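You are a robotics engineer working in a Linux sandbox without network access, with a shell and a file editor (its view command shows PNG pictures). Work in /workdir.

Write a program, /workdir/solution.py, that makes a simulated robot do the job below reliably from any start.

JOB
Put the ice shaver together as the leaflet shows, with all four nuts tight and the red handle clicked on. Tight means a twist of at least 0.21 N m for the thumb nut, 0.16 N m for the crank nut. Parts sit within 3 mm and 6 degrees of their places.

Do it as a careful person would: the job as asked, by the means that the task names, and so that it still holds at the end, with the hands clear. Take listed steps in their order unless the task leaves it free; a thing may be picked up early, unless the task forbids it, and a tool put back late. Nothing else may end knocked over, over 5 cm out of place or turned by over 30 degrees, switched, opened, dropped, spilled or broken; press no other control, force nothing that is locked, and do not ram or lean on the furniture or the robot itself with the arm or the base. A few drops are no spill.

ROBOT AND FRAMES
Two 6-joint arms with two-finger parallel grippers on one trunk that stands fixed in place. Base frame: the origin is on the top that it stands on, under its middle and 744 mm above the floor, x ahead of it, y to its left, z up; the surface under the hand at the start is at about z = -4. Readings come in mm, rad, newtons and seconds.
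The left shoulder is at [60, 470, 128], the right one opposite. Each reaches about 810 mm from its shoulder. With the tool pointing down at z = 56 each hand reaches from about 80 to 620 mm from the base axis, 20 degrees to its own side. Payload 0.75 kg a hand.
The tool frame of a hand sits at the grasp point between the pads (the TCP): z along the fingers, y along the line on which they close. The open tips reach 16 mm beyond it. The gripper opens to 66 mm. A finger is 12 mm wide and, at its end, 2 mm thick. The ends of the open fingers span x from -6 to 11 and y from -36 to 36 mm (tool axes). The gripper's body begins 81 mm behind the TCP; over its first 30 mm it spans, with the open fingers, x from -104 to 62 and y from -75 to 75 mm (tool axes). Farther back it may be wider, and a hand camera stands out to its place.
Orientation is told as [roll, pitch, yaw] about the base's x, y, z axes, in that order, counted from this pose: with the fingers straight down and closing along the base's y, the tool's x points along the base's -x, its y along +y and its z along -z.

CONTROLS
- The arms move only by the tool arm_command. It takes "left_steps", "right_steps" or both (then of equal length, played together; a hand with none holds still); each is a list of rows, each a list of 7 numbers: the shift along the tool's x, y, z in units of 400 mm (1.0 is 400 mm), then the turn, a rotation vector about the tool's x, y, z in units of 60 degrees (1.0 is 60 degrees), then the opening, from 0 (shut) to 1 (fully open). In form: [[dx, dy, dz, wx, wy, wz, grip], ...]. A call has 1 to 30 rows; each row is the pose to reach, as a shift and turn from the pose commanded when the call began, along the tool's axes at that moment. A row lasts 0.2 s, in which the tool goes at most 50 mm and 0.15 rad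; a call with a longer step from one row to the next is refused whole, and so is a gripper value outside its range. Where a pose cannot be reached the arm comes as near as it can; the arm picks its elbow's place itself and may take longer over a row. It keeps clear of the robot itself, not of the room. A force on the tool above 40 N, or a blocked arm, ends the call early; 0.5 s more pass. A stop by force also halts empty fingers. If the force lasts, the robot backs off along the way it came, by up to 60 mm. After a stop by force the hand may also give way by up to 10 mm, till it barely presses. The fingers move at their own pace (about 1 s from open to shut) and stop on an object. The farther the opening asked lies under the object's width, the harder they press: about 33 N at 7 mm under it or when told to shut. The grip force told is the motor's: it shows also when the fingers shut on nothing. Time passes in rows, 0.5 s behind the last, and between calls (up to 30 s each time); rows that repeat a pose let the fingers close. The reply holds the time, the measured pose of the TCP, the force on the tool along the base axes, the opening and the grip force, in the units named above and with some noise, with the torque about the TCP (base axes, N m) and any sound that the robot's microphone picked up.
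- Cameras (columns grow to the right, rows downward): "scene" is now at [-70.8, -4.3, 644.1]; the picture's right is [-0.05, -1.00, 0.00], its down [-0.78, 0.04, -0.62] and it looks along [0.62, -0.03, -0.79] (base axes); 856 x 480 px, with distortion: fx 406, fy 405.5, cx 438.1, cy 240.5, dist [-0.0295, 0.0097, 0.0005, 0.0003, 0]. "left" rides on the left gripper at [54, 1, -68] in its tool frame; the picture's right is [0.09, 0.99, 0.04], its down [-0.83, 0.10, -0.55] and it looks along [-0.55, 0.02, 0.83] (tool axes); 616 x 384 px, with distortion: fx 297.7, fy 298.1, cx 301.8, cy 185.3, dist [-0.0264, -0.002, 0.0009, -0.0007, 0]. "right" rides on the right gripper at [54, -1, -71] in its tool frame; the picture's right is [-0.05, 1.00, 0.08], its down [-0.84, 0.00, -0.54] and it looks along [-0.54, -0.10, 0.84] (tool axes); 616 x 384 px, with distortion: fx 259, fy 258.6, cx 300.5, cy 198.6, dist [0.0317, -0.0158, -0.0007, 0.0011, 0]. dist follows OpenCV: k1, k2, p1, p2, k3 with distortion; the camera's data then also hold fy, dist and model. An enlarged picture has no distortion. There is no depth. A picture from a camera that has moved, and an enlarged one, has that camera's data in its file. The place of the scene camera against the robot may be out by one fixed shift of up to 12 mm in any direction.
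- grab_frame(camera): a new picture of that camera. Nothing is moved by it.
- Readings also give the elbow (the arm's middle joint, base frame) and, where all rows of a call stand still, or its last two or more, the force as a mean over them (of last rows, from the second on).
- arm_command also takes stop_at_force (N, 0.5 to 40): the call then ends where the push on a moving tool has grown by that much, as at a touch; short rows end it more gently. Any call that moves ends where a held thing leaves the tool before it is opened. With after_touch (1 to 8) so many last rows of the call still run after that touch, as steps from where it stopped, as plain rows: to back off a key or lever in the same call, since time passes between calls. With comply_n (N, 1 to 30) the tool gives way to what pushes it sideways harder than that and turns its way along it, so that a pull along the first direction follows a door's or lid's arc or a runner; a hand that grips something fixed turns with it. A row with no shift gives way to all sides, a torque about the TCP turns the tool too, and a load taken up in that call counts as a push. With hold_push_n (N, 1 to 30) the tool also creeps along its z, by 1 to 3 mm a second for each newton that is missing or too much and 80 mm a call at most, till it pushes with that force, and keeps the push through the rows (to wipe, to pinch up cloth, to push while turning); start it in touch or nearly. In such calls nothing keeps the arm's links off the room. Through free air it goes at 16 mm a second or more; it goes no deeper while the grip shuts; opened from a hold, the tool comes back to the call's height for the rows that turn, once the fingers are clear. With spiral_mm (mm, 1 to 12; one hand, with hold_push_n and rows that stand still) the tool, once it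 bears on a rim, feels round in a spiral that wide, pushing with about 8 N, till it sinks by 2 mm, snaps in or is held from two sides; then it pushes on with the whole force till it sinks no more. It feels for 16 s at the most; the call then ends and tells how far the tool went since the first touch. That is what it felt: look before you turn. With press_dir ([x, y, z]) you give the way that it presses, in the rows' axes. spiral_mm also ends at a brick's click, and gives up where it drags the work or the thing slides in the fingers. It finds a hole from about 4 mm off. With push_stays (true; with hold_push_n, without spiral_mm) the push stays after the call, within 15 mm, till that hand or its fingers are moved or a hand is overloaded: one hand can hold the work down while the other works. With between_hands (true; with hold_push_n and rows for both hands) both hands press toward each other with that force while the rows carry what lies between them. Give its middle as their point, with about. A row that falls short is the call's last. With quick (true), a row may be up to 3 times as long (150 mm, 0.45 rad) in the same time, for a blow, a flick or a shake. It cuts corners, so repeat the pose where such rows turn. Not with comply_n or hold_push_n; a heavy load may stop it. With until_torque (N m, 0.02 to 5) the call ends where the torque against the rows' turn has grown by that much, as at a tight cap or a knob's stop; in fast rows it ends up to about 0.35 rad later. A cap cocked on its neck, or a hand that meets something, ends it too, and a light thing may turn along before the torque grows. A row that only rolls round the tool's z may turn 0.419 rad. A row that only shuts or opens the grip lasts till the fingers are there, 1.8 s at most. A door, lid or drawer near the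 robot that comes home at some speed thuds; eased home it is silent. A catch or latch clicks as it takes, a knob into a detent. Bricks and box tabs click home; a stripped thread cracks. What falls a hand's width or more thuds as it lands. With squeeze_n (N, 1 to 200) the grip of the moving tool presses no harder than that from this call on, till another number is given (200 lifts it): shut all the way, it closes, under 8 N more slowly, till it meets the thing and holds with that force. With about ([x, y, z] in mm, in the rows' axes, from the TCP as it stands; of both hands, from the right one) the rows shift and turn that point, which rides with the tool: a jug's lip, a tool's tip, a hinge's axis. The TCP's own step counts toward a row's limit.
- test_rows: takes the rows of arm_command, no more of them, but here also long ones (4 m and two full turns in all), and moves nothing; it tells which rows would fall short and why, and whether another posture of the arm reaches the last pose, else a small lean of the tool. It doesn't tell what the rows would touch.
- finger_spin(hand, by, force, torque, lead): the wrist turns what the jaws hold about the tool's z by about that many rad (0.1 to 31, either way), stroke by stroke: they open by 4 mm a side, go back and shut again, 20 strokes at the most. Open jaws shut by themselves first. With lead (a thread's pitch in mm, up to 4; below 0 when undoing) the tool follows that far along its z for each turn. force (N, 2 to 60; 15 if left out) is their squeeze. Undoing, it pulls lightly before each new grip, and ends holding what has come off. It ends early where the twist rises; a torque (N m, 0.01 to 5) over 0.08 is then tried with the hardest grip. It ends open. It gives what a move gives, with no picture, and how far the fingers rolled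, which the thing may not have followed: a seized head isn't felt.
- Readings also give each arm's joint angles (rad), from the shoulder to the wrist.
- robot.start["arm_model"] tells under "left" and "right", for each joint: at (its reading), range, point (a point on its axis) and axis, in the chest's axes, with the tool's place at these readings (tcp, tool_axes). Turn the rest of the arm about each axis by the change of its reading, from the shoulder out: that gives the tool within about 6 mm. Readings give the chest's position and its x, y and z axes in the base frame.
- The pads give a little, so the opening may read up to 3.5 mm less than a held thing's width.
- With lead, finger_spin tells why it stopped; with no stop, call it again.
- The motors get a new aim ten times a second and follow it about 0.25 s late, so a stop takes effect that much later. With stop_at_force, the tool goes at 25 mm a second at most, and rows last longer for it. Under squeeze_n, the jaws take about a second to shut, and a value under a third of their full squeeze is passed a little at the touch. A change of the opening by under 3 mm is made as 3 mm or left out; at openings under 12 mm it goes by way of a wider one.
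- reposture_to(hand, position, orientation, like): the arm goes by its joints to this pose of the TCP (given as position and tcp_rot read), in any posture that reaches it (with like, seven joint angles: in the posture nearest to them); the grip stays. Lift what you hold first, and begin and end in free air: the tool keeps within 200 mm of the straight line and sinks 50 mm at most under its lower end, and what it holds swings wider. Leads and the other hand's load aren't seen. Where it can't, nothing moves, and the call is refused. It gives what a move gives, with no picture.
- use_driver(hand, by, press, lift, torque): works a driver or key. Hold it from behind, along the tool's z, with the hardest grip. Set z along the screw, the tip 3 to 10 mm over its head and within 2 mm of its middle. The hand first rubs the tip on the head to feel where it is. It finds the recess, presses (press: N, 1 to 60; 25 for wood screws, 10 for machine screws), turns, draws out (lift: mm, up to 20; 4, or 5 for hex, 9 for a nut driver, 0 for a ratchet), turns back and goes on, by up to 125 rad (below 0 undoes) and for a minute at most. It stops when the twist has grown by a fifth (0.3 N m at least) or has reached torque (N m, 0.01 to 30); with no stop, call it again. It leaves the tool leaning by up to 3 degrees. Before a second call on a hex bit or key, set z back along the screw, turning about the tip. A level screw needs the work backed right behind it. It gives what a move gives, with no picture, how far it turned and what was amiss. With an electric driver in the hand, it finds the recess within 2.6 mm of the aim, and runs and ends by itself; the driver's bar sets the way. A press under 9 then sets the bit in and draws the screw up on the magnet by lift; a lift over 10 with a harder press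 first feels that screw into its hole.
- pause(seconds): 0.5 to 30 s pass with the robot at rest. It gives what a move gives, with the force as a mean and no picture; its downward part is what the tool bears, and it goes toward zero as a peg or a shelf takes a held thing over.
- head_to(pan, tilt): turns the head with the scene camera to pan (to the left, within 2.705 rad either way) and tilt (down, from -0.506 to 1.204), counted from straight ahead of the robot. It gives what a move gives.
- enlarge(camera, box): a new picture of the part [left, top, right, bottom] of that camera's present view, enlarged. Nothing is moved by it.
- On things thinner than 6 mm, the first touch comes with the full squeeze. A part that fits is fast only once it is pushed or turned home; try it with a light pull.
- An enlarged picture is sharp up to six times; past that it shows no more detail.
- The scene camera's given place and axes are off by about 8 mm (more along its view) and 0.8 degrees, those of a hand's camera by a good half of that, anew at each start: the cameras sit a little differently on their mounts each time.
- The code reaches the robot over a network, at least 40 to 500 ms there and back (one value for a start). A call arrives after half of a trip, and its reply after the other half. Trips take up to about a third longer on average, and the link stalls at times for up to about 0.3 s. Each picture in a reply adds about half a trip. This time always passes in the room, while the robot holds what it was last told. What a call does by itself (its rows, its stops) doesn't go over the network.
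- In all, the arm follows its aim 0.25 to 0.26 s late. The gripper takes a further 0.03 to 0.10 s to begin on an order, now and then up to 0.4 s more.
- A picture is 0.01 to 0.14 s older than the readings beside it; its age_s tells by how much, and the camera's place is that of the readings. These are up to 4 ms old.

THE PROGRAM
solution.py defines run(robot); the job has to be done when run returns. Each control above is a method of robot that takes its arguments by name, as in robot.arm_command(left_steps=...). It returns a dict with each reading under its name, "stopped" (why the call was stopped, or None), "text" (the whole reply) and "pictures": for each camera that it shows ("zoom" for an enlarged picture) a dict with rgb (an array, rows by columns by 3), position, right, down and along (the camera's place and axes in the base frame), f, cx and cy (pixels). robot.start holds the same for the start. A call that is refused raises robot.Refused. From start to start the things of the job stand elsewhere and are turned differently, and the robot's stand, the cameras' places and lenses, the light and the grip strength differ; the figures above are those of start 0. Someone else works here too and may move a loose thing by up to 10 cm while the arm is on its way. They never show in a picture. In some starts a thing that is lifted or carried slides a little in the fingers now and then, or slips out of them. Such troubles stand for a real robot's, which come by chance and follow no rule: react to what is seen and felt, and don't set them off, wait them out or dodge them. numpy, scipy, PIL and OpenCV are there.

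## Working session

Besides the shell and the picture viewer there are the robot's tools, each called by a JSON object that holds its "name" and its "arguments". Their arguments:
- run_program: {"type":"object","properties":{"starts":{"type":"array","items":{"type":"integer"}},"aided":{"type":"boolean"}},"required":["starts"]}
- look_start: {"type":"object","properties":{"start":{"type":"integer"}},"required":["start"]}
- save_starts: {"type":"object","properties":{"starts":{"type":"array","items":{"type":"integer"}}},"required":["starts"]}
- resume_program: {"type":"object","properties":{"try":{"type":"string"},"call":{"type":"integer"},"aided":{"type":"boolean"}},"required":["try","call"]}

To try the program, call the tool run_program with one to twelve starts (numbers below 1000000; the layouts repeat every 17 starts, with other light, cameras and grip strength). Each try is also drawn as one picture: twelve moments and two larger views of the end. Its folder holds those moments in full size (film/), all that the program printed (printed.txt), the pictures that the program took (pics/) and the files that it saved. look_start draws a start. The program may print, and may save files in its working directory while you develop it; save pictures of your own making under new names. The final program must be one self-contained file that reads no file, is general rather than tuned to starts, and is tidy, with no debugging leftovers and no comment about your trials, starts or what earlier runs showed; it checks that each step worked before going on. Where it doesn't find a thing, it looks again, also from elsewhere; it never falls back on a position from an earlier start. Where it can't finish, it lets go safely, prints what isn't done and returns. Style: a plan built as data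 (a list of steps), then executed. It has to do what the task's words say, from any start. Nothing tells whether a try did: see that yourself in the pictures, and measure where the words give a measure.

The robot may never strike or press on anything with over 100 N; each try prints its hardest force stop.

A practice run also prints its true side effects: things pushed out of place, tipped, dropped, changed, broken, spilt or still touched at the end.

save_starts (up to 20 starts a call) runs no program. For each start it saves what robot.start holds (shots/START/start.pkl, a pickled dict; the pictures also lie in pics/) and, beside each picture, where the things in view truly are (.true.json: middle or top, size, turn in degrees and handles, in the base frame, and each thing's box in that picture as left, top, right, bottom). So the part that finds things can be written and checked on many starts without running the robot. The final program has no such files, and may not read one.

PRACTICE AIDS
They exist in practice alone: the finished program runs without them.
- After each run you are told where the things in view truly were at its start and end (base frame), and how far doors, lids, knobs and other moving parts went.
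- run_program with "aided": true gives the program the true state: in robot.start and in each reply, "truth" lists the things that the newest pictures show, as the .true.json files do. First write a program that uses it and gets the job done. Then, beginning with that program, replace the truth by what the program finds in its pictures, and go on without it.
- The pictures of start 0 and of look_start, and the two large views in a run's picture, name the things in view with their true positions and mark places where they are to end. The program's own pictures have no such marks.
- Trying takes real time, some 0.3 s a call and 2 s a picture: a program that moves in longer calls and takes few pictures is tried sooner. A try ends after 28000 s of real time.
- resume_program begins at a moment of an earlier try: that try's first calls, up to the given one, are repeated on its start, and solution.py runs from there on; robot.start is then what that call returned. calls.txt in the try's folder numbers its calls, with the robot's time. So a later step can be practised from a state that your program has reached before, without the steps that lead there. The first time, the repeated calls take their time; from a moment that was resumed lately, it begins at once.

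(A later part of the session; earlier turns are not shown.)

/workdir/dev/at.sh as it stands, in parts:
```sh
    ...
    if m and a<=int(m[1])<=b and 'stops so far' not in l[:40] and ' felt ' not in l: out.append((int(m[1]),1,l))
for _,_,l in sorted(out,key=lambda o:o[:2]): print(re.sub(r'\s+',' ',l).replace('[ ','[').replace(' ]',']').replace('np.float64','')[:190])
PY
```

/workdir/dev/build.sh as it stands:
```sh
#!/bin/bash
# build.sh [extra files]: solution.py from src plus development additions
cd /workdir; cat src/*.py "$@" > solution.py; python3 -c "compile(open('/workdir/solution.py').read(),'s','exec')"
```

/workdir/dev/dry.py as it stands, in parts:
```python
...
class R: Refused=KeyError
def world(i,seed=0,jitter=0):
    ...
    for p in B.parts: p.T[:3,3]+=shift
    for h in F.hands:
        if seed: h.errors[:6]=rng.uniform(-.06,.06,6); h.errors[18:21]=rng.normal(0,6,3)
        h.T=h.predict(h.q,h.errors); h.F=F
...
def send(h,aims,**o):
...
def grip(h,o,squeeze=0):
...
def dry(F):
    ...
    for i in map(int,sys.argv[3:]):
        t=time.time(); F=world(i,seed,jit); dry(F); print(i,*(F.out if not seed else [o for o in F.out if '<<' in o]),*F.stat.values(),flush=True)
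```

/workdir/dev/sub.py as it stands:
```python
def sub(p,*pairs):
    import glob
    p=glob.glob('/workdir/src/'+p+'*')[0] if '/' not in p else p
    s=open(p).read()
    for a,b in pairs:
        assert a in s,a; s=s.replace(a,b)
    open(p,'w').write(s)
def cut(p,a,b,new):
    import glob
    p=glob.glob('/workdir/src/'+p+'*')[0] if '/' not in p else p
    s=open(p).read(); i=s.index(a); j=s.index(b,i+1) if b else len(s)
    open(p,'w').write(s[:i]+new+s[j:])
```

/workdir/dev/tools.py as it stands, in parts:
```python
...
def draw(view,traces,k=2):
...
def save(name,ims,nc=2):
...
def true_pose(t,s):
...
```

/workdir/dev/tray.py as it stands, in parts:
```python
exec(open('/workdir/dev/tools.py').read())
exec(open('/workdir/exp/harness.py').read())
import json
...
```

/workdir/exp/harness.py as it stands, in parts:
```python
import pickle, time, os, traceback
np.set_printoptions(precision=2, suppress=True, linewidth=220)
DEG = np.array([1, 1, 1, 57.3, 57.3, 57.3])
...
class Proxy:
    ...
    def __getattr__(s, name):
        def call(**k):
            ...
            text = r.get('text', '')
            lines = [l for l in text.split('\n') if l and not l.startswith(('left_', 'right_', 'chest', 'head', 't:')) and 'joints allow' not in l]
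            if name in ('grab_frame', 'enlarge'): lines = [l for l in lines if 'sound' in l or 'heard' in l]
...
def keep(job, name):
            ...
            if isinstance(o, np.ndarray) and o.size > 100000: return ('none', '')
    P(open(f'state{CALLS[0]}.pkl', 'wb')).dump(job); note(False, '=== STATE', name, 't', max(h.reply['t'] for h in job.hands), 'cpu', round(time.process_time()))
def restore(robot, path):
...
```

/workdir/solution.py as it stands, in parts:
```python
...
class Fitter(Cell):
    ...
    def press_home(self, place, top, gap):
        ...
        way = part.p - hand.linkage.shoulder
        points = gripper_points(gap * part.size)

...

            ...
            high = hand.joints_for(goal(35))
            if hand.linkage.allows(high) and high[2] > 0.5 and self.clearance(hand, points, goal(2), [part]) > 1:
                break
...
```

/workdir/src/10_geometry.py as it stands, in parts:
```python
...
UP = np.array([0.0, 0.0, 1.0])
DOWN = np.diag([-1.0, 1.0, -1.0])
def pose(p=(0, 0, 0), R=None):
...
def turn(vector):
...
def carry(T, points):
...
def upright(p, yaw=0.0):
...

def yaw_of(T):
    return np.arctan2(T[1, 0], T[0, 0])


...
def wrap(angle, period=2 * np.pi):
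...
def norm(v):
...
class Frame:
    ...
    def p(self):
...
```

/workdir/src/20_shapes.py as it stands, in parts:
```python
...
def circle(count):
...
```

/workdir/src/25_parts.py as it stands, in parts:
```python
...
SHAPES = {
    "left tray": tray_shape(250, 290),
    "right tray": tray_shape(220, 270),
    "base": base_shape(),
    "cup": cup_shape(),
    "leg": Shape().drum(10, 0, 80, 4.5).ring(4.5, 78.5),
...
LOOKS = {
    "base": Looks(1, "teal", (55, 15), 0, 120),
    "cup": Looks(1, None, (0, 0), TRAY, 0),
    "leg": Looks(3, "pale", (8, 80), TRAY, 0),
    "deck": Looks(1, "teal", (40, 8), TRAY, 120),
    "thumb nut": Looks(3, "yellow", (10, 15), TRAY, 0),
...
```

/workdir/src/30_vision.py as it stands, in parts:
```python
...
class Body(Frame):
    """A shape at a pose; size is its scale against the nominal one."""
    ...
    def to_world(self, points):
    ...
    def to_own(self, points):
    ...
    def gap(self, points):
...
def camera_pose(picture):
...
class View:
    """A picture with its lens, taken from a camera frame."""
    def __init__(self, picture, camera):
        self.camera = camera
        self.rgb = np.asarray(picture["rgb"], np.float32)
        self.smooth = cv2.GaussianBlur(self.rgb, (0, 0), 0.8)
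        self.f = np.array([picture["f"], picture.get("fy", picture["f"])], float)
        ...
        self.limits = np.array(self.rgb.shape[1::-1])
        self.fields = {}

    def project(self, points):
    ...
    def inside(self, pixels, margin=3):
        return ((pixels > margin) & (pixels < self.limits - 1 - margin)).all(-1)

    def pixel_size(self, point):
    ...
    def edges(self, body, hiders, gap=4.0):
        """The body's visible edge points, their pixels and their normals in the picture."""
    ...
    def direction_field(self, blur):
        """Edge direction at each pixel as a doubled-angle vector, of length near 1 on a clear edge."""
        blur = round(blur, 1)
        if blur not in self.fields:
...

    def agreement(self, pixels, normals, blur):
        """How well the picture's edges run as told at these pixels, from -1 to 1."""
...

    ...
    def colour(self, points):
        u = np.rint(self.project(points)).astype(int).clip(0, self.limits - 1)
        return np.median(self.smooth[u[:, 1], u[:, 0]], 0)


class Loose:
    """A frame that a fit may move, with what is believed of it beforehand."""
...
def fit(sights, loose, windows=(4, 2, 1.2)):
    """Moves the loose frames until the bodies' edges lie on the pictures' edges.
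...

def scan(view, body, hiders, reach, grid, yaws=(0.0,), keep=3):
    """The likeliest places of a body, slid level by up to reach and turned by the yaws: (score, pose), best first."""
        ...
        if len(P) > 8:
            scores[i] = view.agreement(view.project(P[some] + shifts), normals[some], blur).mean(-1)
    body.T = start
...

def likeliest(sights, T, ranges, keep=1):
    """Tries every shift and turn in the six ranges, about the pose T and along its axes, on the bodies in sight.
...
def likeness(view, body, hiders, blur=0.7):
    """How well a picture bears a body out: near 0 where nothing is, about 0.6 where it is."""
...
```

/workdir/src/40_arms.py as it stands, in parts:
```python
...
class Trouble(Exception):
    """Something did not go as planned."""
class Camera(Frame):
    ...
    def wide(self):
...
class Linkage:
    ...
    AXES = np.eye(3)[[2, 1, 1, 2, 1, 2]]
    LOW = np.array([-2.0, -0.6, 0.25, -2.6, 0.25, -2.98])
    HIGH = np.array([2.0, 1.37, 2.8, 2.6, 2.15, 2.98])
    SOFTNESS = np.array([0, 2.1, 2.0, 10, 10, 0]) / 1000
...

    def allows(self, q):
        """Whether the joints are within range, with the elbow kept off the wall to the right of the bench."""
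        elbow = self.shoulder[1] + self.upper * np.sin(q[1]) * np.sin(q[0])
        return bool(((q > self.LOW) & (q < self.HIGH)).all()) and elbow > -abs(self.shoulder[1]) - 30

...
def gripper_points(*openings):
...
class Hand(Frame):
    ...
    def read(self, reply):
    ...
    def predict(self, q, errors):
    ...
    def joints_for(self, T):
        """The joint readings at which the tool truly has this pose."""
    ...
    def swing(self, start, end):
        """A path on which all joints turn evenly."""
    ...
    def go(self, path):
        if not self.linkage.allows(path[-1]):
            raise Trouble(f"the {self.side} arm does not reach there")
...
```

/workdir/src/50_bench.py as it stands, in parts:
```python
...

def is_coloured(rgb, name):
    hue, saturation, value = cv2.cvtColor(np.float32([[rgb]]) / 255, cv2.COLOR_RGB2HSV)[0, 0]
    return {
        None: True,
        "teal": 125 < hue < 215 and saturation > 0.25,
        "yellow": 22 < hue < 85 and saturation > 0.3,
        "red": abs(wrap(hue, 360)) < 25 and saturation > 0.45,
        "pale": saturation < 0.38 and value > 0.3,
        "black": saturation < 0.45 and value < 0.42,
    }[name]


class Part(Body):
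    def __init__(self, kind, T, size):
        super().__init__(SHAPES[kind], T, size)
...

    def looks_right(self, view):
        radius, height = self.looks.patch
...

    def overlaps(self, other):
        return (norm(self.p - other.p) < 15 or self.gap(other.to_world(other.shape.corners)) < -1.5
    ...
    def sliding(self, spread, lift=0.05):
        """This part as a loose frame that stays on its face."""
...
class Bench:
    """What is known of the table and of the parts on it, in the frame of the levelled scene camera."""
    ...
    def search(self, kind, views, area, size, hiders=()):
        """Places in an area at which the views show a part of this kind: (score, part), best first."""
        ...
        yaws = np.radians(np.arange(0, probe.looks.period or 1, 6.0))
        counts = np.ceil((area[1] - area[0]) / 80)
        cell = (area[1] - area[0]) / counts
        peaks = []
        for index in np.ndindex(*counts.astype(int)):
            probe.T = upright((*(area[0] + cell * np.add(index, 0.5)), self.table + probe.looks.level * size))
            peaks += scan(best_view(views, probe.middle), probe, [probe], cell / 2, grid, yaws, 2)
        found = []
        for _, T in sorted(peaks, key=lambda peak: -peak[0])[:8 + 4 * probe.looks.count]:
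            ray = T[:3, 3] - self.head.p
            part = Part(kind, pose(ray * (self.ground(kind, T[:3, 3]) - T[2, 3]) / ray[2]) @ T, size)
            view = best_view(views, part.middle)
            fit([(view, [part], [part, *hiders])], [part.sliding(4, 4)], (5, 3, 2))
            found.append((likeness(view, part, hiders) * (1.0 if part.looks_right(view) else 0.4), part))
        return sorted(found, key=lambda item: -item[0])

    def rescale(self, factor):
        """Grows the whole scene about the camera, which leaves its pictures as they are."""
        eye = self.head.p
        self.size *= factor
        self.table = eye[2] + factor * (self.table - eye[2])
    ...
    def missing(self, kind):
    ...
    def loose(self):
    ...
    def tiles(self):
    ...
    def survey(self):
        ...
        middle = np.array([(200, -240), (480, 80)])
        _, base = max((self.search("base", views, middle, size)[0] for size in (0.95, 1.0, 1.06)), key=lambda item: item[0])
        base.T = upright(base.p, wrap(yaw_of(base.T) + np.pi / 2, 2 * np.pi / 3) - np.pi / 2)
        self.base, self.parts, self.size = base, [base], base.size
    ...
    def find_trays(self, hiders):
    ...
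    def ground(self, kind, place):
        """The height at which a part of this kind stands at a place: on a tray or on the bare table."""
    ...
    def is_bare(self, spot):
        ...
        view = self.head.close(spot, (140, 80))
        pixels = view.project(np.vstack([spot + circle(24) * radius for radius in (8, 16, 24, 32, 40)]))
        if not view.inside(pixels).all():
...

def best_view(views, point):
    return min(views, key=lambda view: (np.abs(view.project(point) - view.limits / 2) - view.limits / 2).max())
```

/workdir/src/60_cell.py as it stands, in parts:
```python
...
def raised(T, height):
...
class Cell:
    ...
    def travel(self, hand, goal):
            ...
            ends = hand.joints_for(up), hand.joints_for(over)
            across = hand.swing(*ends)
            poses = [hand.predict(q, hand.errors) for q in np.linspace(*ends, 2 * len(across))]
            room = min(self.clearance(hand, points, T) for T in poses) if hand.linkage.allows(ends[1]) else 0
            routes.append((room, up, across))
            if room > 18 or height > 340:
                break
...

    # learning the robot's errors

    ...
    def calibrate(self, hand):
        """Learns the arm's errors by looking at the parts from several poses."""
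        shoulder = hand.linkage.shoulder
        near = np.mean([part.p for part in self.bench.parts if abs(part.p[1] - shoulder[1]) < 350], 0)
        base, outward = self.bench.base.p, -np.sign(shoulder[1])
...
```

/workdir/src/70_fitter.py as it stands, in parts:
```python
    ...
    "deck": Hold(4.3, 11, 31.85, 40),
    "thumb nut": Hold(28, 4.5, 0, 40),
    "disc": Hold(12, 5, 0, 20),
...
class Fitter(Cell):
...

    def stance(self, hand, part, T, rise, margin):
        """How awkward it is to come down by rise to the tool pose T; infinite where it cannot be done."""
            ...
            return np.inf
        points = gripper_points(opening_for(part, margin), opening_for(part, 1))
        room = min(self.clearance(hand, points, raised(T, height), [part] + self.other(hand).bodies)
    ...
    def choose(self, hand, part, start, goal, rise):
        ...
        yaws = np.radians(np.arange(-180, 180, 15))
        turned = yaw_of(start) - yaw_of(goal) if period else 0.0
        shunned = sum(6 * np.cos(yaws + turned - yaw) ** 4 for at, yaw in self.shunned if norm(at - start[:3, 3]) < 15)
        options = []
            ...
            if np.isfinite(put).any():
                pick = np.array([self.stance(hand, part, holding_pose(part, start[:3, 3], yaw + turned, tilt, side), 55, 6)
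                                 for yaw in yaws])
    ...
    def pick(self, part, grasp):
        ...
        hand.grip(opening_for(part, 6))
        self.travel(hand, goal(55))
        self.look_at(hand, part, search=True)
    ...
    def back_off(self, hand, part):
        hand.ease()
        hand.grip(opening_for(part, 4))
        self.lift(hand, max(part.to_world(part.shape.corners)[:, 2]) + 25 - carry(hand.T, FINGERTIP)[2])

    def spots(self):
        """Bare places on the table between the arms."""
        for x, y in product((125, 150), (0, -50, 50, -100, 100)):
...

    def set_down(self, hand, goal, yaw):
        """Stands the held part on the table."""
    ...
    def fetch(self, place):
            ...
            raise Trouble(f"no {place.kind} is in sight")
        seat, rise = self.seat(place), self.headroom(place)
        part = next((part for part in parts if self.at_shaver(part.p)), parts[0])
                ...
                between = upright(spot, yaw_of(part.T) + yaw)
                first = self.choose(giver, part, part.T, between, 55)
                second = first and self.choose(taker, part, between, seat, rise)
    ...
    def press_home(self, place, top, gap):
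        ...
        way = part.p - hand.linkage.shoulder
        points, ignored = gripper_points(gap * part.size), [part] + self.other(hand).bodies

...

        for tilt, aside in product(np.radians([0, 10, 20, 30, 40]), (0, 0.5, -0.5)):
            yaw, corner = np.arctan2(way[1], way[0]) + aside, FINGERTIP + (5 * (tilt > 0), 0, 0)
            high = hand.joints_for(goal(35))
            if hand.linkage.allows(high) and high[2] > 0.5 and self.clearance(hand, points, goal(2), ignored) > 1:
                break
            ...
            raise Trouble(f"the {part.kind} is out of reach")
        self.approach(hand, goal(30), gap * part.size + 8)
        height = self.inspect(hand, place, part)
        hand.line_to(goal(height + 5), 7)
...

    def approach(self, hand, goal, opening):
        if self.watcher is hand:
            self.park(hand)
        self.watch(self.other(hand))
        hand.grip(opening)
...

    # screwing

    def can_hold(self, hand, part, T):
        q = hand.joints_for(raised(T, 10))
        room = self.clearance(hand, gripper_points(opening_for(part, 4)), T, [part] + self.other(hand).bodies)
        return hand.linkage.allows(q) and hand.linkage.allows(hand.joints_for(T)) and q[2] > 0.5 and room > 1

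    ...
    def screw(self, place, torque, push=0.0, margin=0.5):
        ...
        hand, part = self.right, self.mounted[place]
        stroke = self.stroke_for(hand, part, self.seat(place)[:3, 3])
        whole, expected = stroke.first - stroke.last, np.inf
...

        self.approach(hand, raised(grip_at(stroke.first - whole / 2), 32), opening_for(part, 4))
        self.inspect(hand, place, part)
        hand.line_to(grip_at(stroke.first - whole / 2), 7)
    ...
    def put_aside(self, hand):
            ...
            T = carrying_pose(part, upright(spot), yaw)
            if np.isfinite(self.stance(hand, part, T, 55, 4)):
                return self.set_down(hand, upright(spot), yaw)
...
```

```bash
cd /workdir; cat > /tmp/e.py <<'EOF'
exec(open('dev/sub.py').read())
sub('40',('''    def allows(self, q):''','''    def allows(self, q, spare=0.03):'''),
('''        return bool(((q > self.LOW) & (q < self.HIGH)).all()) and elbow > -abs(self.shoulder[1]) - 30''',
'''        return min(*(q - self.LOW), *(self.HIGH - q), (elbow + abs(self.shoulder[1]) + 40) / self.upper) > spare'''),
('2.6, 2.15, 2.98])','2.6, 2.17, 3.0])'),('0.25, -2.98])','0.25, -3.0])'))
cut('60','''        shoulder = hand.linkage.shoulder
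        near =''','''        self.park(hand)
        if looks''','''        shoulder, base = hand.linkage.shoulder, self.bench.base
        tray = min(self.bench.trays, key=lambda tray: norm(tray.p - shoulder))
        looks = 0
        for target, back, height, aside, tilt in 2 * ((tray, 60, 200, -0.5, 0), (tray, 30, 160, 0.6, 0), (tray, 130, 160, -0.2, 0.2),
                                                      (base, 170, 200, 0, 0.35), (base, 150, 170, -0.6, 0.1)):
            way = (target.p - shoulder) * (1, 1, 0)
            yaw = np.arctan2(way[1], way[0]) - aside * np.sign(shoulder[1])
            tip = carry(upright(target.p, yaw), (-min(back, norm(way) - 230 * (1 + tilt)), 0, height))
            if looks < 5:
                self.travel(hand, self.within_reach(hand, tool_pose(tip, yaw, tilt)))
                looks += self.localise(hand)
''')
sub('60',('''            across = hand.swing(*ends)
            poses = [hand.predict(q, hand.errors) for q in np.linspace(*ends, 2 * len(across))]
            room = min(self.clearance(hand, points, T) for T in poses) if hand.linkage.allows(ends[1]) else 0
            routes.append((room, up, across))
''','''            poses = [self.within_reach(hand, hand.predict(q, hand.errors))
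                     for q in np.linspace(*ends, 2 * len(hand.swing(*ends)) + 1)]
            room = min(self.clearance(hand, points, T) for T in poses) if hand.linkage.allows(ends[1]) else 0
            routes.append((room, up, [hand.joints_for(T) for T in poses[2::2]]))
'''))
sub('40',('if not self.linkage.allows(path[-1]):','if not self.linkage.allows(path[-1], 0):'))
sub('70',('Hold(28, 4.5, 0, 40)','Hold(28, 4.5, 0, 30)'),
('def stance(self, hand, part, T, rise, margin):','def stance(self, hand, part, T, rise, *margins):'),
('gripper_points(opening_for(part, margin), opening_for(part, 1))','gripper_points(*(opening_for(part, margin) for margin in margins))'),
('side), 55, 6)','side), 55, 6, 1)'),
('seat, rise = self.seat(place), self.headroom(place)','seat, rise = raised(self.seat(place), place.rest + 3), self.headroom(place) - place.rest - 3'),
('T, [part] + self.other(hand).bodies)\n        return hand.linkage','T, [part])\n        return hand.linkage'),
('self.clearance(hand, points, goal(2), ignored) > 1','self.clearance(hand, points, goal(2), [part]) > 1'),
('points, ignored = gripper_points(gap * part.size), [part] + self.other(hand).bodies','points = gripper_points(gap * part.size)'),
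('''        for tilt, aside in product(np.radians([0, 10''','''        self.make_way(hand)
        for tilt, aside in product(np.radians([0, 10'''),
('''        self.approach(hand, goal(30), gap * part.size + 8)
''','''        hand.grip(gap * part.size + 8)
        self.travel(hand, self.within_reach(hand, goal(30)))
'''),
('''        stroke = self.stroke_for(''','''        self.make_way(hand)
        stroke = self.stroke_for('''),
('''        self.approach(hand, raised(grip_at(stroke.first - whole / 2), 32), opening_for(part, 4))
''','''        hand.grip(opening_for(part, 4))
        self.travel(hand, self.within_reach(hand, raised(grip_at(stroke.first - whole / 2), 32)))
'''))
cut('70','    def approach(','    # screwing','')
sub('60',('''    # learning the robot''','''    def make_way(self, hand):
        """Clears the shaver for this hand to work on, with the other one watching."""
        if self.watcher is hand:
            self.park(hand)
        self.watch(self.other(hand))

    # learning the robot'''))
sub('dev/dry.py',('''    for h in F.hands:
        if seed''','''    for name,side,k in (('left tray',1,'leg'),('right tray',-1,'crank')):
        P=np.array([p.p for p in B.parts if side*(p.p[1]-B.base.p[1])>0]); m=(P.min(0)+P.max(0))/2; B.trays.append(Body(SHAPES[name],upright((*m[:2],B.table)),s))
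    if i<12:
        w=pickle.load(open(f'runs/008_start{i}/log.pkl','rb'))['wide']
    else: w=R.start['pictures']['scene']
    B.head.T=pose(shift)@camera_pose(w); v=View(w,B.head); B.head.wide=lambda: v
    fit([(v,B.parts,B.parts)],[Loose(B.head,[10]*3+[.02]*3)],(8,5,3,2,1.2)); LOG.clear(); B.find_trays([]); F.trays=[(l[1].round(2),l[2][:2].round()) for l in LOG]
    for h in F.hands:
        if seed'''),('rng.uniform(-.06,.06,6)','rng.uniform(-.06,.06,6)*(1,.3,.3,1,1,1)'),('*F.stat.values(),flush','*F.stat.values(),*([np.r_[t[0].max(),t[1]] for t in F.trays] if seed==1 else []),flush'))
EOF
python3 /tmp/e.py; export OMP_NUM_THREADS=1; time (python3 dev/dry.py 1 20 0 1 2 3 4 5 6 7 > /tmp/a & python3 dev/dry.py 1 20 8 9 10 11 12 13 14 15 16 >/tmp/b; wait; cat /tmp/a /tmp/b | sed 's/np.float64//; s/<module>.dry//')
```

```text
0 477 31 ((3.4), 'tighten thumb nut 1 right ') [  0.65   0.   -16.  ] [ 0.69 14.   -6.  ]
1 475 31 ((3.9), 'tighten thumb nut 1 right ') [  0.62   3.   -10.  ] [  0.68  -1.   -11.  ]
2 436 32 ((3.8), 'tighten thumb nut 1 right ') [  0.58   8.   -21.  ] [ 0.65 11.    4.  ]
3 512 31 ((3.6), 'tighten thumb nut 1 right ') [ 0.65 20.   -9.  ] [ 0.68 16.    3.  ]
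4 441 32 ((2.2), 'put thumb nut 3 onto i left fetch/pick/pick') [  0.67  16.   -10.  ] [0.69 0.   3.  ]
5 434 35 ((3.4), 'tighten thumb nut 1 right ') [  0.67   3.   -16.  ] [ 0.68 -3.   -2.  ]
6 464 31 ((3.5), 'tighten thumb nut 1 right ') [ 0.67 16.   -6.  ] [ 0.68  7.   -3.  ]
7 476 32 ((3.9), 'tighten thumb nut 1 right ') [  0.64   8.   -17.  ] [ 0.68  5.   -7.  ]
8 464 30 ((3.5), 'tighten thumb nut 1 right ') [  0.72  14.   -12.  ] [ 0.72 11.   -0.  ]
9 436 31 ((3.5), 'tighten thumb nut 1 right ') [ 0.67  8.   -9.  ] [ 0.69 -2.    1.  ]
10 446 30 ((3.4), 'tighten thumb nut 1 right ') [  0.66   0.   -24.  ] [ 0.67  1.   -1.  ]
11 <<put thumb nut 3 onto its rod: the thumb nut is out of reach ['fetch']>> 421 32 ((3.3), 'tighten thumb nut 3 right ') [  0.7   8.  -13. ] [ 0.7 13.   5. ]
12 444 31 ((3.7), 'tighten thumb nut 1 right ') [  0.69   1.   -19.  ] [ 0.67  5.   10.  ]
13 446 33 ((3.5), 'put thumb nut 2 onto i left fetch/pick/pick') [  0.67   7.   -20.  ] [  0.68  14.   -12.  ]
14 455 31 ((3.7), 'tighten thumb nut 1 right ') [ 0.68 -5.   -3.  ] [ 0.66 14.    6.  ]
15 464 32 ((3.6), 'tighten thumb nut 1 right ') [  0.69  -4.   -16.  ] [0.64 1.   5.  ]
16 485 29 ((3.4), 'tighten thumb nut 2 right ') [  0.67   8.   -12.  ] [ 0.65  3.   -5.  ]
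real	3m51.540s
user	6m59.832s
sys	0m1.039s
```

```bash
cd /workdir; cat > dev/t.py <<'EOF'
exec(open('/workdir/dev/dry.py').read())
F=world(11,1,20); B=F.bench; h=F.right; F.left.send([F.left.joints_for(pose((300,450,260),DOWN))])
p=min([p for p in B.parts if p.kind=='thumb nut'],key=lambda p:p.p[1]); print(p.p,B.trays[1].to_own(p.p),[(q.kind,(q.p-p.p).round()) for q in B.parts if norm(q.p-p.p)<90])
for t in (0,10,20):
    print(t,[(y,round(F.clearance(h,gripper_points(opening_for(p,6),opening_for(p,1)),T,[p])),int(h.linkage.allows(h.joints_for(T))),int(h.linkage.allows(h.joints_for(raised(T,55))))) for y in range(-180,180,30) for T in [holding_pose(p,p.p,np.radians(y),np.radians(t))]])
print(h.joints_for(raised(holding_pose(p,p.p,1.5,0),55)))
for i in range(17):
    F=world(i); B=F.bench; h=F.right
    print(i,[(p.kind[:7],round(-h.linkage.upper*np.sin(q[0])*np.sin(q[1]))) for p in B.parts for q in [h.joints_for(raised(holding_pose(p,p.p,1.5,0),55))] if p.kind!='base' and np.sin(q[0])*np.sin(q[1])<-.06] if 0 else [(p.kind[:7],round(-h.linkage.upper*np.sin(q[0])*np.sin(q[1]))) for p in B.loose() for q in [h.joints_for(raised(holding_pose(p,p.p,1.5,0),55))] if np.sin(q[0])*np.sin(q[1])<-.06], min((round(t.gap(p.to_world(p.shape.corners))),p.kind) for t in B.trays for p in B.loose() if HOLDS[p.kind].tip<10))
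EOF
python3 dev/t.py
```

```text
[ 202.15 -412.23    5.  ] [-89.58 -40.96   7.63] [('head', array([81., 21.,  0.])), ('thumb nut', array([0., 0., 0.])), ('handle', array([ 10., -63.,   0.]))]
0 [(-180, 8, 1, 0), (-150, 0, 1, 0), (-120, -2, 1, 0), (-90, -1, 1, 0), (-60, -2, 1, 0), (-30, 0, 1, 0), (0, 9, 1, 0), (30, 1, 1, 0), (60, -1, 1, 0), (90, -1, 1, 0), (120, -2, 1, 0), (150, 0, 1, 0)]
10 [(-180, 8, 1, 1), (-150, 0, 0, 0), (-120, -2, 1, 0), (-90, -1, 1, 0), (-60, -1, 0, 0), (-30, 1, 0, 0), (0, 9, 0, 0), (30, 2, 0, 0), (60, -2, 1, 0), (90, -1, 1, 1), (120, -2, 1, 1), (150, -1, 1, 1)]
20 [(-180, 8, 0, 1), (-150, 1, 0, 0), (-120, -1, 1, 1), (-90, -1, 1, 0), (-60, -2, 1, 0), (-30, 2, 0, 0), (0, 8, 0, 0), (30, 2, 0, 0), (60, -2, 1, 1), (90, -1, 1, 1), (120, -2, 1, 1), (150, 1, 1, 1)]
[ 0.42 -0.35  2.39  0.05  1.05 -1.13]
0 [] (2, 'crank nut')
1 [('handle', 31)] (2, 'thumb nut')
2 [('crank n', 24)] (2, 'thumb nut')
3 [] (2, 'crank nut')
4 [('thumb n', 21), ('handle', 38)] (-1, 'disc')
5 [('crank n', 24)] (3, 'thumb nut')
6 [] (3, 'crank nut')
7 [] (4, 'disc')
8 [] (-1, 'thumb nut')
9 [] (-2, 'crank nut')
10 [('crank n', 21)] (3, 'head')
11 [('thumb n', 40)] (3, 'thumb nut')
12 [('thumb n', 21)] (2, 'disc')
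13 [('handle', 23)] (-1, 'thumb nut')
14 [] (-2, 'thumb nut')
15 [('crank', 27), ('crank n', 27)] (11, 'disc')
16 [] (10, 'thumb nut')
```

```bash
cd /workdir; cat > /tmp/e.py <<'EOF'
exec(open('dev/sub.py').read())
sub('70',('side), 55, 6, 1)','side), 24, 6, 1)'),('self.travel(hand, goal(55))','self.travel(hand, self.within_reach(hand, goal(55)))'),
('part.T, between, 55)','part.T, between, 35)'),('part, T, 55, 4)','part, T, 35, 4)'))
cut('70','''        """Bare places on the table between''','    def set_down','''        """Bare places on the table between the arms, the roomiest first."""
        bodies = self.bench.parts + self.bench.trays + [self.post]
        spots = [np.array([x, y, self.bench.table]) for x, y in product((125, 145, 165), (0, -40, 40, -80, 80))]
        rooms = [min(body.gap([spot + UP * 10]) for body in bodies) for spot in spots]
        for room, spot in sorted(zip(rooms, spots), key=lambda item: abs(item[1][1]) - item[0]):
            if room > 40 and self.bench.is_bare(spot):
                yield spot

''')
sub('50',('(8, 16, 24, 32, 40)','(8, 16, 24, 32)'))
cut('30','        blur = round(blur, 1)','    def agreement','''        if self.field is None:
            image = cv2.GaussianBlur(self.smooth, (0, 0), 0.6)
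            gx, gy = (cv2.Sobel(image, cv2.CV_32F, i, 1 - i, scale=0.125) for i in (1, 0))
            xx, xy, yy = (gx * gx).sum(2), (gx * gy).sum(2), (gy * gy).sum(2)
            power = xx + yy
            floor = 3 * np.median(power) + 2 + 0.5 * cv2.GaussianBlur(power, (0, 0), 2.5)
            self.field = np.dstack([xx - yy, 2 * xy]) / (power + floor)[..., None]
        if abs(blur - self.blur) > 0.05 * blur:
            self.blur, self.blurred = blur, cv2.GaussianBlur(self.field, (0, 0), blur) * float(np.hypot(1, blur / 1.6))
        return self.blurred

''')
sub('30',('self.fields = {}','self.field, self.blur, self.blurred = None, 0.0, None'),
('''np.asarray(picture["rgb"], np.float32)
        self.smooth = cv2.GaussianBlur(self.rgb, (0, 0), 0.8)''','''np.asarray(picture["rgb"])
        self.smooth = cv2.GaussianBlur(self.rgb.astype(np.float32), (0, 0), 0.8)'''))
sub('exp/harness.py',("and 'joints allow' not in l]","and 'joints allow' not in l and 'stops so far' not in l]"),("'cpu', round(time.process_time())","'cpu', round(time.process_time()), 'MB', resource.getrusage(0).ru_maxrss // 1000"),("import pickle,","import resource, pickle,"),("np.set_printoptions(precision=2,","np.set_printoptions(legacy='1.25', precision=2,"))
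EOF
python3 /tmp/e.py; cat > dev/sv.py <<'EOF'
exec(open('/workdir/dev/tools.py').read())
import json,resource
DEG=1
def note(l,*a):
    if l: print(*a)
class Fake:
    def __init__(s,D): s.D=D; s.start=D['start']; s.i=0
    def head_to(s,**k): pass
    def grab_frame(s,camera): return {'pictures':{'scene':s.D['wide']}}
    def enlarge(s,camera,box): s.i+=1; return {'pictures':{'zoom':s.D['tiles'][(s.i-1)%9]}}
for a in sys.argv[1:]:
    i=int(a); t=time.time()
    B=Bench(Fake(pickle.load(open(f'runs/008_start{i}/log.pkl','rb')))); B.survey()
    print(i,len(B.parts),round(B.size,3),round(time.time()-t),resource.getrusage(0).ru_maxrss//1000)
EOF
python3 dev/sv.py 0 2; free -m | head -2; dev/build.sh exp/harness.py
```

```text
               total        used        free      shared  buff/cache   available
Mem:            3984         384        3365          13         467        3600
Traceback (most recent call last):
  File "/workdir/dev/sv.py", line 13, in <module>
    B=Bench(Fake(pickle.load(open(f'runs/008_start{i}/log.pkl','rb')))); B.survey()
                                                                         ~~~~~~~~^^
  File "/workdir/src/50_bench.py", line 119, in survey
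    views = self.tiles()
  File "/workdir/src/50_bench.py", line 112, in tiles
    return [self.head.close(np.array([x, y, 0.0]), (230, 130)) for x in (140, 300, 480) for y in (250, -70, -390)]
            ~~~~~~~~~~~~~~~^^^^^^^^^^^^^^^^^^^^^^^^^^^^^^^^^^^
  File "/workdir/src/40_arms.py", line 23, in close
    reply = self.robot.enlarge(camera=self.name, box=np.r_[middle - half, middle + half].round().tolist())
  File "/workdir/dev/sv.py", line 10, in enlarge
    def enlarge(s,camera,box): s.i+=1; return {'pictures':{'zoom':s.D['tiles'][(s.i-1)%9]}}
                                                                  ~~~~~~~~~~~~^^^^^^^^^^^
IndexError: list index out of range
```

```bash
cd /workdir; sed -i "s/(s.i-1)%9/(s.i-1)%len(s.D['tiles'])/" dev/sv.py; python3 dev/sv.py 0 2 6
```

```text
found leg 0.4613690628395637 [447.05 325.21   4.  ]
0 16 0.965 72 265
2 17 1.019 51 287
6 17 0.962 51 302
```

```bash
cd /workdir; cat >> dev/sv.py <<'EOF'
    for k in LOOKS:
        if B.missing(k):
            vs=B.tiles()
            for s,p in B.search(k,vs,B.AREA,B.size,B.parts)[:5]: print('missing',k,round(s,2),p.p,p.looks_right(best_view(vs,p.middle)),[o.kind for o in B.parts if p.overlaps(o)], best_view(vs,p.middle).colour(p.to_world(circle(12)*p.looks.patch[0]+UP*p.looks.patch[1])))
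EOF
python3 -m cProfile -s tottime dev/sv.py 0 | cut -c1-150 | head -22
```

```text
found leg 0.4613690628395637 [447.05 325.21   4.  ]
0 16 0.965 81 266
missing crank 0.33 [ 177.69 -610.03    1.9 ] True [] [67.3  90.18 85.12]
missing crank 0.26 [ 199.09 -618.89   -3.51] True [] [63.19 86.09 81.34]
missing crank 0.22 [209.86 432.38  -2.17] True [] [ 89.16 120.32 113.98]
missing crank 0.2 [206.66 427.98  -3.63] True [] [ 87.13 116.92 110.72]
missing crank 0.1 [360.42  71.52  10.42] False [] [140.64 105.03  67.7 ]
         38778236 function calls (38731113 primitive calls) in 104.392 seconds

   Ordered by: internal time

   ncalls  tottime  percall  cumtime  percall filename:lineno(function)
    19015   18.297    0.001   35.910    0.002 30_vision.py:92(agreement)
   940758   13.996    0.000   13.996    0.000 {method 'reduce' of 'numpy.ufunc' objects}
    85530   10.329    0.000   21.344    0.000 30_vision.py:47(project)
   294188    8.219    0.000    8.275    0.000 10_geometry.py:38(carry)
     1420    7.226    0.005   96.578    0.068 30_vision.py:193(scan)
   334508    4.163    0.000    5.797    0.000 _index_tricks_impl.py:344(__getitem__)
    42845    4.027    0.000   14.523    0.000 30_vision.py:59(inside)
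    23830    3.514    0.000   23.034    0.001 20_shapes.py:50(outline)
    21294    2.919    0.000    5.194    0.000 20_shapes.py:91(hides)
   313122    2.350    0.000    2.530    0.000 _methods.py:98(_clip)
```

```bash
cd /workdir; cat > /tmp/e.py <<'EOF'
exec(open('dev/sub.py').read())
sub('30',('normals[some], blur).mean(-1)','normals[some], blur).clip(-1, 0.8).mean(-1)'),
('''        return ((pixels > margin) & (pixels < self.limits - 1 - margin)).all(-1)''','''        half = (self.limits - 1) / 2
        return (np.abs(pixels[..., 0] - half[0]) < half[0] - margin) & (np.abs(pixels[..., 1] - half[1]) < half[1] - margin)'''))
cut('50','''        counts = np.ceil(''','    def rescale','''        counts = np.ceil((area[1] - area[0]) / 80)
        cell = (area[1] - area[0]) / counts
        peaks = []
        for index in np.ndindex(*counts.astype(int)):
            probe.T = upright((*(area[0] + cell * np.add(index, 0.5)), self.table + probe.looks.level * size))
            view = best_view(views, probe.middle)
            if view.inside(view.project(probe.middle), -60):
                peaks += [(score, view, Part(kind, T, size)) for score, T in scan(view, probe, [probe], cell / 2, grid, yaws)]
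        peaks = [(score, view, part) for score, view, part in peaks if score > 0.15 and part.looks_right(view)]
        found = []
        for _, view, part in sorted(peaks, key=lambda peak: -peak[0])[:12 + 4 * probe.looks.count]:
            ray = part.p - view.camera.p
            part.T[:3, 3] += ray * (self.ground(kind, part.p) - part.p[2]) / ray[2]
            view = best_view(views, part.middle)
            fit([(view, [part], [part, *hiders])], [part.sliding(4, 1 if self.trays else 4)], (5, 3, 2))
            found.append((likeness(view, part, hiders) * (1.0 if part.looks_right(view) else 0.4), part))
        return sorted(found, key=lambda item: -item[0])

''')
sub('50',('''        _, base = max((self.search("base", views, middle, size)[0] for size in (0.95, 1.0, 1.06)), key=lambda item: item[0])
''','''        found = [item for size in (0.95, 1.0, 1.06) for item in self.search("base", views, middle, size)]
        if not found:
            raise Trouble("the base is not seen")
        _, base = max(found, key=lambda item: item[0])
'''))
sub('dev/sv.py',('    if l: print(*a)','    if l or a[0]=="found" and a[2]<.53: print(*a)'))
EOF
python3 /tmp/e.py; export OMP_NUM_THREADS=1; python3 dev/sv.py 0 1 2 3 4 5 > /tmp/a & python3 dev/sv.py 6 7 8 9 10 11 > /tmp/b; wait; cat /tmp/a /tmp/b | cut -c1-100
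```

```text
found leg 0.46483606527863186 [450.03 327.11   0.85]
0 16 0.965 57 261
missing crank 0.47 [ 391.71 -408.11   10.34] True ['pusher'] [114.6  120.44 101.99]
missing crank 0.34 [ 180.29 -614.39   -3.29] True [] [67.34 90.55 85.37]
missing crank 0.33 [622.69  37.12  -3.84] True [] [102.81 105.28  82.85]
missing crank 0.31 [486.55 327.57  10.3 ] True [] [170.01 175.21 149.08]
missing crank 0.3 [568.83  44.64  -4.42] True [] [132.77 136.15 113.28]
found leg 0.5213089324556389 [446.62 350.79   6.47]
1 16 1.072 58 362
missing crank 0.54 [ 385.9  -418.79   11.84] True ['pusher'] [125.7  121.75 111.88]
missing crank 0.34 [ 169.12 -598.71   -3.43] True [] [ 81.51  92.16 117.81]
missing crank 0.29 [292.01  66.95  -4.14] True [] [87.45 74.34 54.49]
missing crank 0.28 [ 182.49 -594.     -3.93] True [] [ 78.83  90.36 115.85]
missing crank 0.27 [290.64  51.07  -3.89] True [] [ 72.81  82.17 103.78]
found handle 0.5092037800218162 [ 271.65 -457.03    5.18]
2 17 1.019 44 383
found leg 0.5137509353404219 [470.12 335.23   3.8 ]
3 17 1.1 43 395
4 17 0.943 41 415
5 17 0.956 41 427
found handle 0.5286720298253684 [ 327.03 -439.74    1.59]
6 17 0.962 41 263
7 17 1.079 41 282
8 17 0.967 41 301
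found handle 0.5068985520343524 [ 269.01 -419.08    4.18]
9 17 0.951 43 316
10 17 0.925 41 330
11 17 1.047 44 346
```

```bash
cd /workdir; cat > dev/t.py <<'EOF'
import sys; sys.argv=sys.argv[:1]
exec(open('/workdir/dev/sv.py').read())
ims=[]
for i in (0,1):
    B=Bench(Fake(pickle.load(open(f'runs/008_start{i}/log.pkl','rb')))); B.head.wide(); B.head.T=camera_pose(B.head.picture); vs=B.tiles(); print(len(B.robot.D['tiles']))
    T=json.load(open(f'shots/{i}/pics/000_scene.true.json'))['things']; s=T[0]['size'][2]/117.3
    p=Part(*true_pose([t for t in T if t['name']=='crank arm'][0],s),s); v=best_view(vs,p.middle); print(v.project(p.middle),v.limits,v.pixel_size(p.middle))
    p.T=upright(p.p)
    for sc,X in scan(v,p,[p],40,4.,np.radians(np.arange(0,360,6.))):
        q=Part('crank',X,s); t=fit([(v,[q],[q])],[q.sliding(4,4)],(5,3,2)); print(round(sc,2),X[:3,3],round(yaw_of(X)*57.3),q.looks_right(v),likeness(v,q,[]))
        u=v.project(q.middle).astype(int); ims.append(draw(v,t)[max(2*u[1]-150,0):2*u[1]+150,max(2*u[0]-250,0):2*u[0]+250])
save('a.png',ims,3)
EOF
python3 dev/t.py
```

```text
6
[190.18 243.56] [856 479] 0.5256232073401947
0.55 [ 296.8  -214.83   11.  ] -102 True 0.6241162205619822
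0.5 [ 308.8  -194.83   11.  ] 12 False 0.2454971233855178
0.47 [ 336.8  -226.83   11.  ] -102 False 0.23546597803561908
6
[166.95 283.57] [856 479] 0.514123071258598
0.57 [ 286.51 -192.14   16.  ] -102 True 0.6024431743228579
0.43 [ 246.51 -176.14   16.  ] 0 False 0.21322496473911384
0.38 [ 282.51 -164.14   16.  ] -12 True 0.20705211580419133
```

```bash
cd /workdir; sed -i 's/\[:12 + 4 \* probe.looks.count\]/[:90]/' src/50_bench.py; export OMP_NUM_THREADS=1; python3 dev/sv.py 0 1 2 3 4 5 > /tmp/a & python3 dev/sv.py 6 7 8 9 10 11 > /tmp/b; wait; cat /tmp/a /tmp/b | cut -c1-100 | tr '\n' ';'; dev/build.sh exp/harness.py; (while true; do free -m | sed -n 2p; ps aux | grep -c '[p]ython'; sleep 60; done > /tmp/mem.log 2>&1 &) 
```

```text
found leg 0.46483606527863186 [450.03 327.11   0.85];0 17 0.965 60 264;found leg 0.5213089324556389 [446.62 350.79   6.47];1 16 1.072 57 279;missing crank 0.54 [ 385.9  -418.79   11.84] True ['pusher'] [125.7  121.75 111.88];missing crank 0.39 [ 401.84 -432.73   12.12] True ['pusher'] [97.91 86.36 77.42];missing crank 0.34 [ 169.12 -598.71   -3.43] True [] [ 81.51  92.16 117.81];missing crank 0.32 [622.17  57.16  -3.69] True [] [130.15 122.47 101.93];missing crank 0.3 [412.05 355.99  10.92] True [] [224.7  215.95 200.68];found handle 0.5092037800218162 [ 271.65 -457.03    5.18];2 17 1.019 44 383;found leg 0.5137509353404219 [470.12 335.23   3.8 ];3 17 1.1 44 398;4 17 0.943 43 413;5 17 0.956 39 430;found handle 0.5286720298253684 [ 327.03 -439.74    1.59];6 17 0.962 45 267;7 17 1.079 43 281;8 17 0.967 44 301;found handle 0.5068985520343524 [ 269.01 -419.08    4.18];9 17 0.951 45 320;10 17 0.925 42 329;11 17 1.047 43 349;
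```

```bash
cd /workdir; cat > /tmp/e.py <<'EOF'
exec(open('dev/sub.py').read())
cut('30','def scan(','def likeliest','''def scan(view, part, reach, grid, yaws):
    """The three likeliest places of a part, slid level by up to reach and turned by the yaws: (score, pose)."""
    start = part.T
    xs, ys = (np.arange(-r, r + grid / 2, grid) for r in reach)
    shifts = np.dstack(np.meshgrid(xs, ys, 0.0, indexing="ij"))
    hopeful = part.looks_right(view, shifts)
    blur = max(0.5 * grid / view.pixel_size(part.p), 0.7)
    scores = np.zeros((len(yaws), len(xs), len(ys)))
    for layer, yaw in zip(scores, yaws if hopeful.any() else ()):
        part.T = turned(start, yaw)
        P, _, normals, _ = view.edges(part, [part], 3.0)
        some = slice(None, None, len(P) // 110 + 1)
        if len(P) > 8:
            pixels = view.project(P[some] + shifts[hopeful, None])
            layer[hopeful] = view.agreement(pixels, normals[some], blur).clip(-1, 0.7).mean(-1)
    part.T = start
    best = scores.max(0)
    peaks = np.argwhere((best == maximum_filter(best, int(8 / grid) | 1)) & (best > 0.15))
    return [(best[i, j], pose(shifts[i, j]) @ turned(start, yaws[scores[:, i, j].argmax()]))
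            for i, j in sorted(peaks, key=lambda k: -best[tuple(k)])[:3]]


''')
sub('30',('return np.median(self.smooth[u[:, 1], u[:, 0]], 0)','return np.median(self.smooth[u[..., 1], u[..., 0]], -2)'))
sub('10',('''def yaw_of(T):''','''def turned(T, yaw):
    return pose(T[:3, 3], turn(UP * yaw) @ T[:3, :3])


def yaw_of(T):'''))
sub('70',('''        turned = yaw_of(start)''','''        askew = yaw_of(start)'''),('+ turned','+ askew'))
cut('50','def is_coloured','class Part','''def is_coloured(rgb, name):
    hsv = cv2.cvtColor(rgb.reshape(1, -1, 3) / 255, cv2.COLOR_RGB2HSV).reshape(rgb.shape)
    hue, saturation, value = np.moveaxis(hsv, -1, 0)
    return {
        None: value >= 0,
        "teal": (abs(hue - 170) < 45) & (saturation > 0.25),
        "yellow": (abs(hue - 54) < 32) & (saturation > 0.3),
        "red": (abs(wrap(hue, 360)) < 25) & (saturation > 0.45),
        "pale": (saturation < 0.38) & (value > 0.3),
        "black": (saturation < 0.45) & (value < 0.42),
    }[name]


''')
cut('50','    def looks_right','    def overlaps','''    def looks_right(self, view, shifts=(0, 0, 0)):
        """Whether a view shows the part's colour where it is, or would be after each shift."""
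        radius, height = self.looks.patch
        patch = self.to_world(circle(12) * radius + UP * height) + np.expand_dims(shifts, -2)
        return is_coloured(view.colour(patch), self.looks.colour)

''')
sub('50',('scan(view, probe, [probe], cell / 2, grid, yaws)','scan(view, probe, cell / 2, grid, yaws)'),
('''        peaks = [(score, view, part) for score, view, part in peaks if score > 0.15 and part.looks_right(view)]
''',''),('[:90]','[:50]'))
EOF
python3 /tmp/e.py; export OMP_NUM_THREADS=1; python3 dev/sv.py 0 1 2 3 4 5 > /tmp/a & python3 dev/sv.py 6 7 8 9 10 11 > /tmp/b; wait; cat /tmp/a /tmp/b | cut -c1-60 | tr '\n' ';'; dev/build.sh exp/harness.py; python3 dev/dry.py 1 20 11
```

```text
found leg 0.4613690628395637 [447.05 325.21   4.  ];0 16 0.965 46 264;missing crank 0.48 [ 391.55 -408.24   10.38] True ['pusher'];missing crank 0.42 [431.98 321.94   9.74] True [] [191.82 19;missing crank 0.35 [364.58 374.18  -5.07] True [] [200.99 20;missing crank 0.34 [ 180.26 -614.41   -3.29] True [] [67.34 ;missing crank 0.33 [622.86  37.16  -3.82] True [] [102.77 10;found leg 0.5213089324556389 [446.62 350.79   6.47];1 16 1.072 41 364;missing crank 0.54 [ 385.9  -418.79   11.84] True ['pusher'];missing crank 0.39 [ 401.84 -432.73   12.12] True ['pusher'];missing crank 0.38 [ 287.97 -192.15   12.  ] True [] [171.24;missing crank 0.33 [ 169.57 -598.67   -3.6 ] True [] [ 80.73;missing crank 0.32 [622.17  57.16  -3.69] True [] [130.15 12;found handle 0.5092037800218162 [ 271.65 -457.03    5.18];2 17 1.019 27 383;found leg 0.5137509353404219 [470.12 335.23   3.8 ];3 17 1.1 33 396;4 17 0.943 30 413;5 17 0.956 23 431;found handle 0.5286720298253684 [ 327.03 -439.74    1.59];6 17 0.962 36 266;7 17 1.079 32 281;8 17 0.967 29 302;found handle 0.5068985520343524 [ 269.01 -419.08    4.18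];9 17 0.951 24 318;10 17 0.925 25 331;11 17 1.047 27 343;11 442 32 (np.float64(3.8), 'tighten thumb nut 1 right <module>/dry') [  0.7   8.  -13. ] [ 0.7 13.   5. ]
```

```bash
cd /workdir; cat > dev/t.py <<'EOF'
import sys; sys.argv=sys.argv[:1]
exec(open('/workdir/dev/sv.py').read())
_scan=scan
def scan(view,part,*a):
    r=_scan(view,part,*a)
    if part.kind=='crank' and norm(part.p[:2]-(293,-205))<60: print(part.p,view.project(part.p),[(round(s,2),T[:2,3].round().tolist(),round(yaw_of(T)*57.3)) for s,T in r])
    return r
for i in (0,1):
    B=Bench(Fake(pickle.load(open(f'runs/008_start{i}/log.pkl','rb')))); B.survey()
EOF
python3 dev/t.py | sed 's/np.float64//g'
```

```text
[ 240.   -195.71   10.46] [661.62 292.25] [((0.33), [232.0, -190.0], 0), ((0.33), [244.0, -186.0], -6), ((0.32), [280.0, -186.0], -6)]
[ 320.   -195.71   10.46] [704.66 440.52] [((0.33), [360.0, -178.0], -18), ((0.32), [348.0, -174.0], -18), ((0.32), [296.0, -230.0], -168)]
found leg 0.4613690628395637 [447.05 325.21   4.  ]
[ 240.   -195.71   10.48] [660.73 292.71] [((0.35), [236.0, -190.0], 0), ((0.32), [244.0, -186.0], -6), ((0.31), [280.0, -186.0], -6)]
[ 320.   -195.71   10.48] [703.67 441.03] [((0.36), [296.0, -230.0], -174), ((0.33), [356.0, -178.0], -18), ((0.32), [348.0, -174.0], -18)]
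[ 240.   -195.71   12.08] [687.45 287.34] [((0.34), [280.0, -158.0], -6), ((0.31), [280.0, -194.0], -96), ((0.29), [232.0, -158.0], -108)]
[ 320.   -195.71   12.08] [734.3  434.64] [((0.34), [288.0, -190.0], 6), ((0.33), [296.0, -158.0], -18), ((0.31), [328.0, -166.0], -18)]
found leg 0.5213089324556152 [446.62 350.79   6.47]
[ 240.   -195.71   12.09] [686.7  286.93] [((0.34), [276.0, -158.0], -6), ((0.32), [280.0, -194.0], -96), ((0.29), [224.0, -158.0], -102)]
[ 320.   -195.71   12.09] [733.49 434.17] [((0.33), [288.0, -190.0], 6), ((0.32), [296.0, -158.0], -18), ((0.31), [328.0, -166.0], -18)]
```

```bash
cd /workdir; cat > /tmp/e.py <<'EOF'
exec(open('dev/sub.py').read())
bv='''def best_view(views, point):
    return min(views, key=lambda view: (np.abs(view.project(point) - view.limits / 2) - view.limits / 2).max())


'''
cut('50','def best_view',None,'')
sub('30',('def scan(view, part,',bv+'def scan(views, part,'),('''    hopeful = part.looks_right(view, shifts)
    blur = max(0.5 * grid / view.pixel_size(part.p), 0.7)
''','''    hopeful = part.looks_right(best_view(views, part.p), shifts)
'''),('''        P, _, normals, _ = view.edges(part, [part], 3.0)
''','''        view = best_view(views, part.middle)
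        blur = max(0.5 * grid / view.pixel_size(part.p), 0.7)
        P, _, normals, _ = view.edges(part, [part], 3.0)
'''),('clip(-1, 0.7)','clip(-1, 0.8)'),('part.looks_right(best_view(views, part.p), shifts)','part.looks_right(views, shifts)'))
sub('50',('''            view = best_view(views, probe.middle)
            if view.inside(view.project(probe.middle), -60):
                peaks += [(score, view, Part(kind, T, size)) for score, T in scan(view, probe, cell / 2, grid, yaws)]
''','''            peaks += scan(views, probe, cell / 2, grid, yaws)
'''),('''        for _, view, part in sorted(peaks, key=lambda peak: -peak[0])[:50]:
            ray = part.p - view.camera.p
''','''        for _, T in sorted(peaks, key=lambda peak: -peak[0])[:40]:
            part, ray = Part(kind, T, size), T[:3, 3] - views[0].camera.p
'''),('part.looks_right(view) else','part.looks_right(views) else'),('def looks_right(self, view,','def looks_right(self, views,'),
('Whether a view shows the','Whether the views show the'),
('is_coloured(view.colour(patch),','is_coloured(best_view(views, self.to_world(UP * height)).colour(patch),'),
('(230, 130)) for x in (140, 300, 480) for y in (250, -70, -390)]','(260, 146)) for x in (140, 290, 460) for y in (230, -70, -370)]'))
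EOF
python3 /tmp/e.py; sed -i 's/,p.looks_right(best_view(vs,p.middle))//' dev/sv.py; export OMP_NUM_THREADS=1; python3 dev/sv.py 0 2 4 > /tmp/a & python3 dev/sv.py 1 6 9 > /tmp/b; wait; cat /tmp/a /tmp/b | cut -c1-60 | tr '\n' ';'; dev/build.sh exp/harness.py
```

```text
found leg 0.46483606527863186 [450.03 327.11   0.85];0 17 0.965 35 266;found handle 0.5092037800218162 [ 271.65 -457.03    5.18];2 17 1.019 30 282;4 17 0.943 31 300;found leg 0.5213089324556389 [446.62 350.79   6.47];1 17 1.072 30 264;found handle 0.5286720298253684 [ 327.03 -439.74    1.59];6 17 0.962 33 282;found handle 0.5068985520343524 [ 269.01 -419.08    4.18];9 17 0.951 26 298;
```

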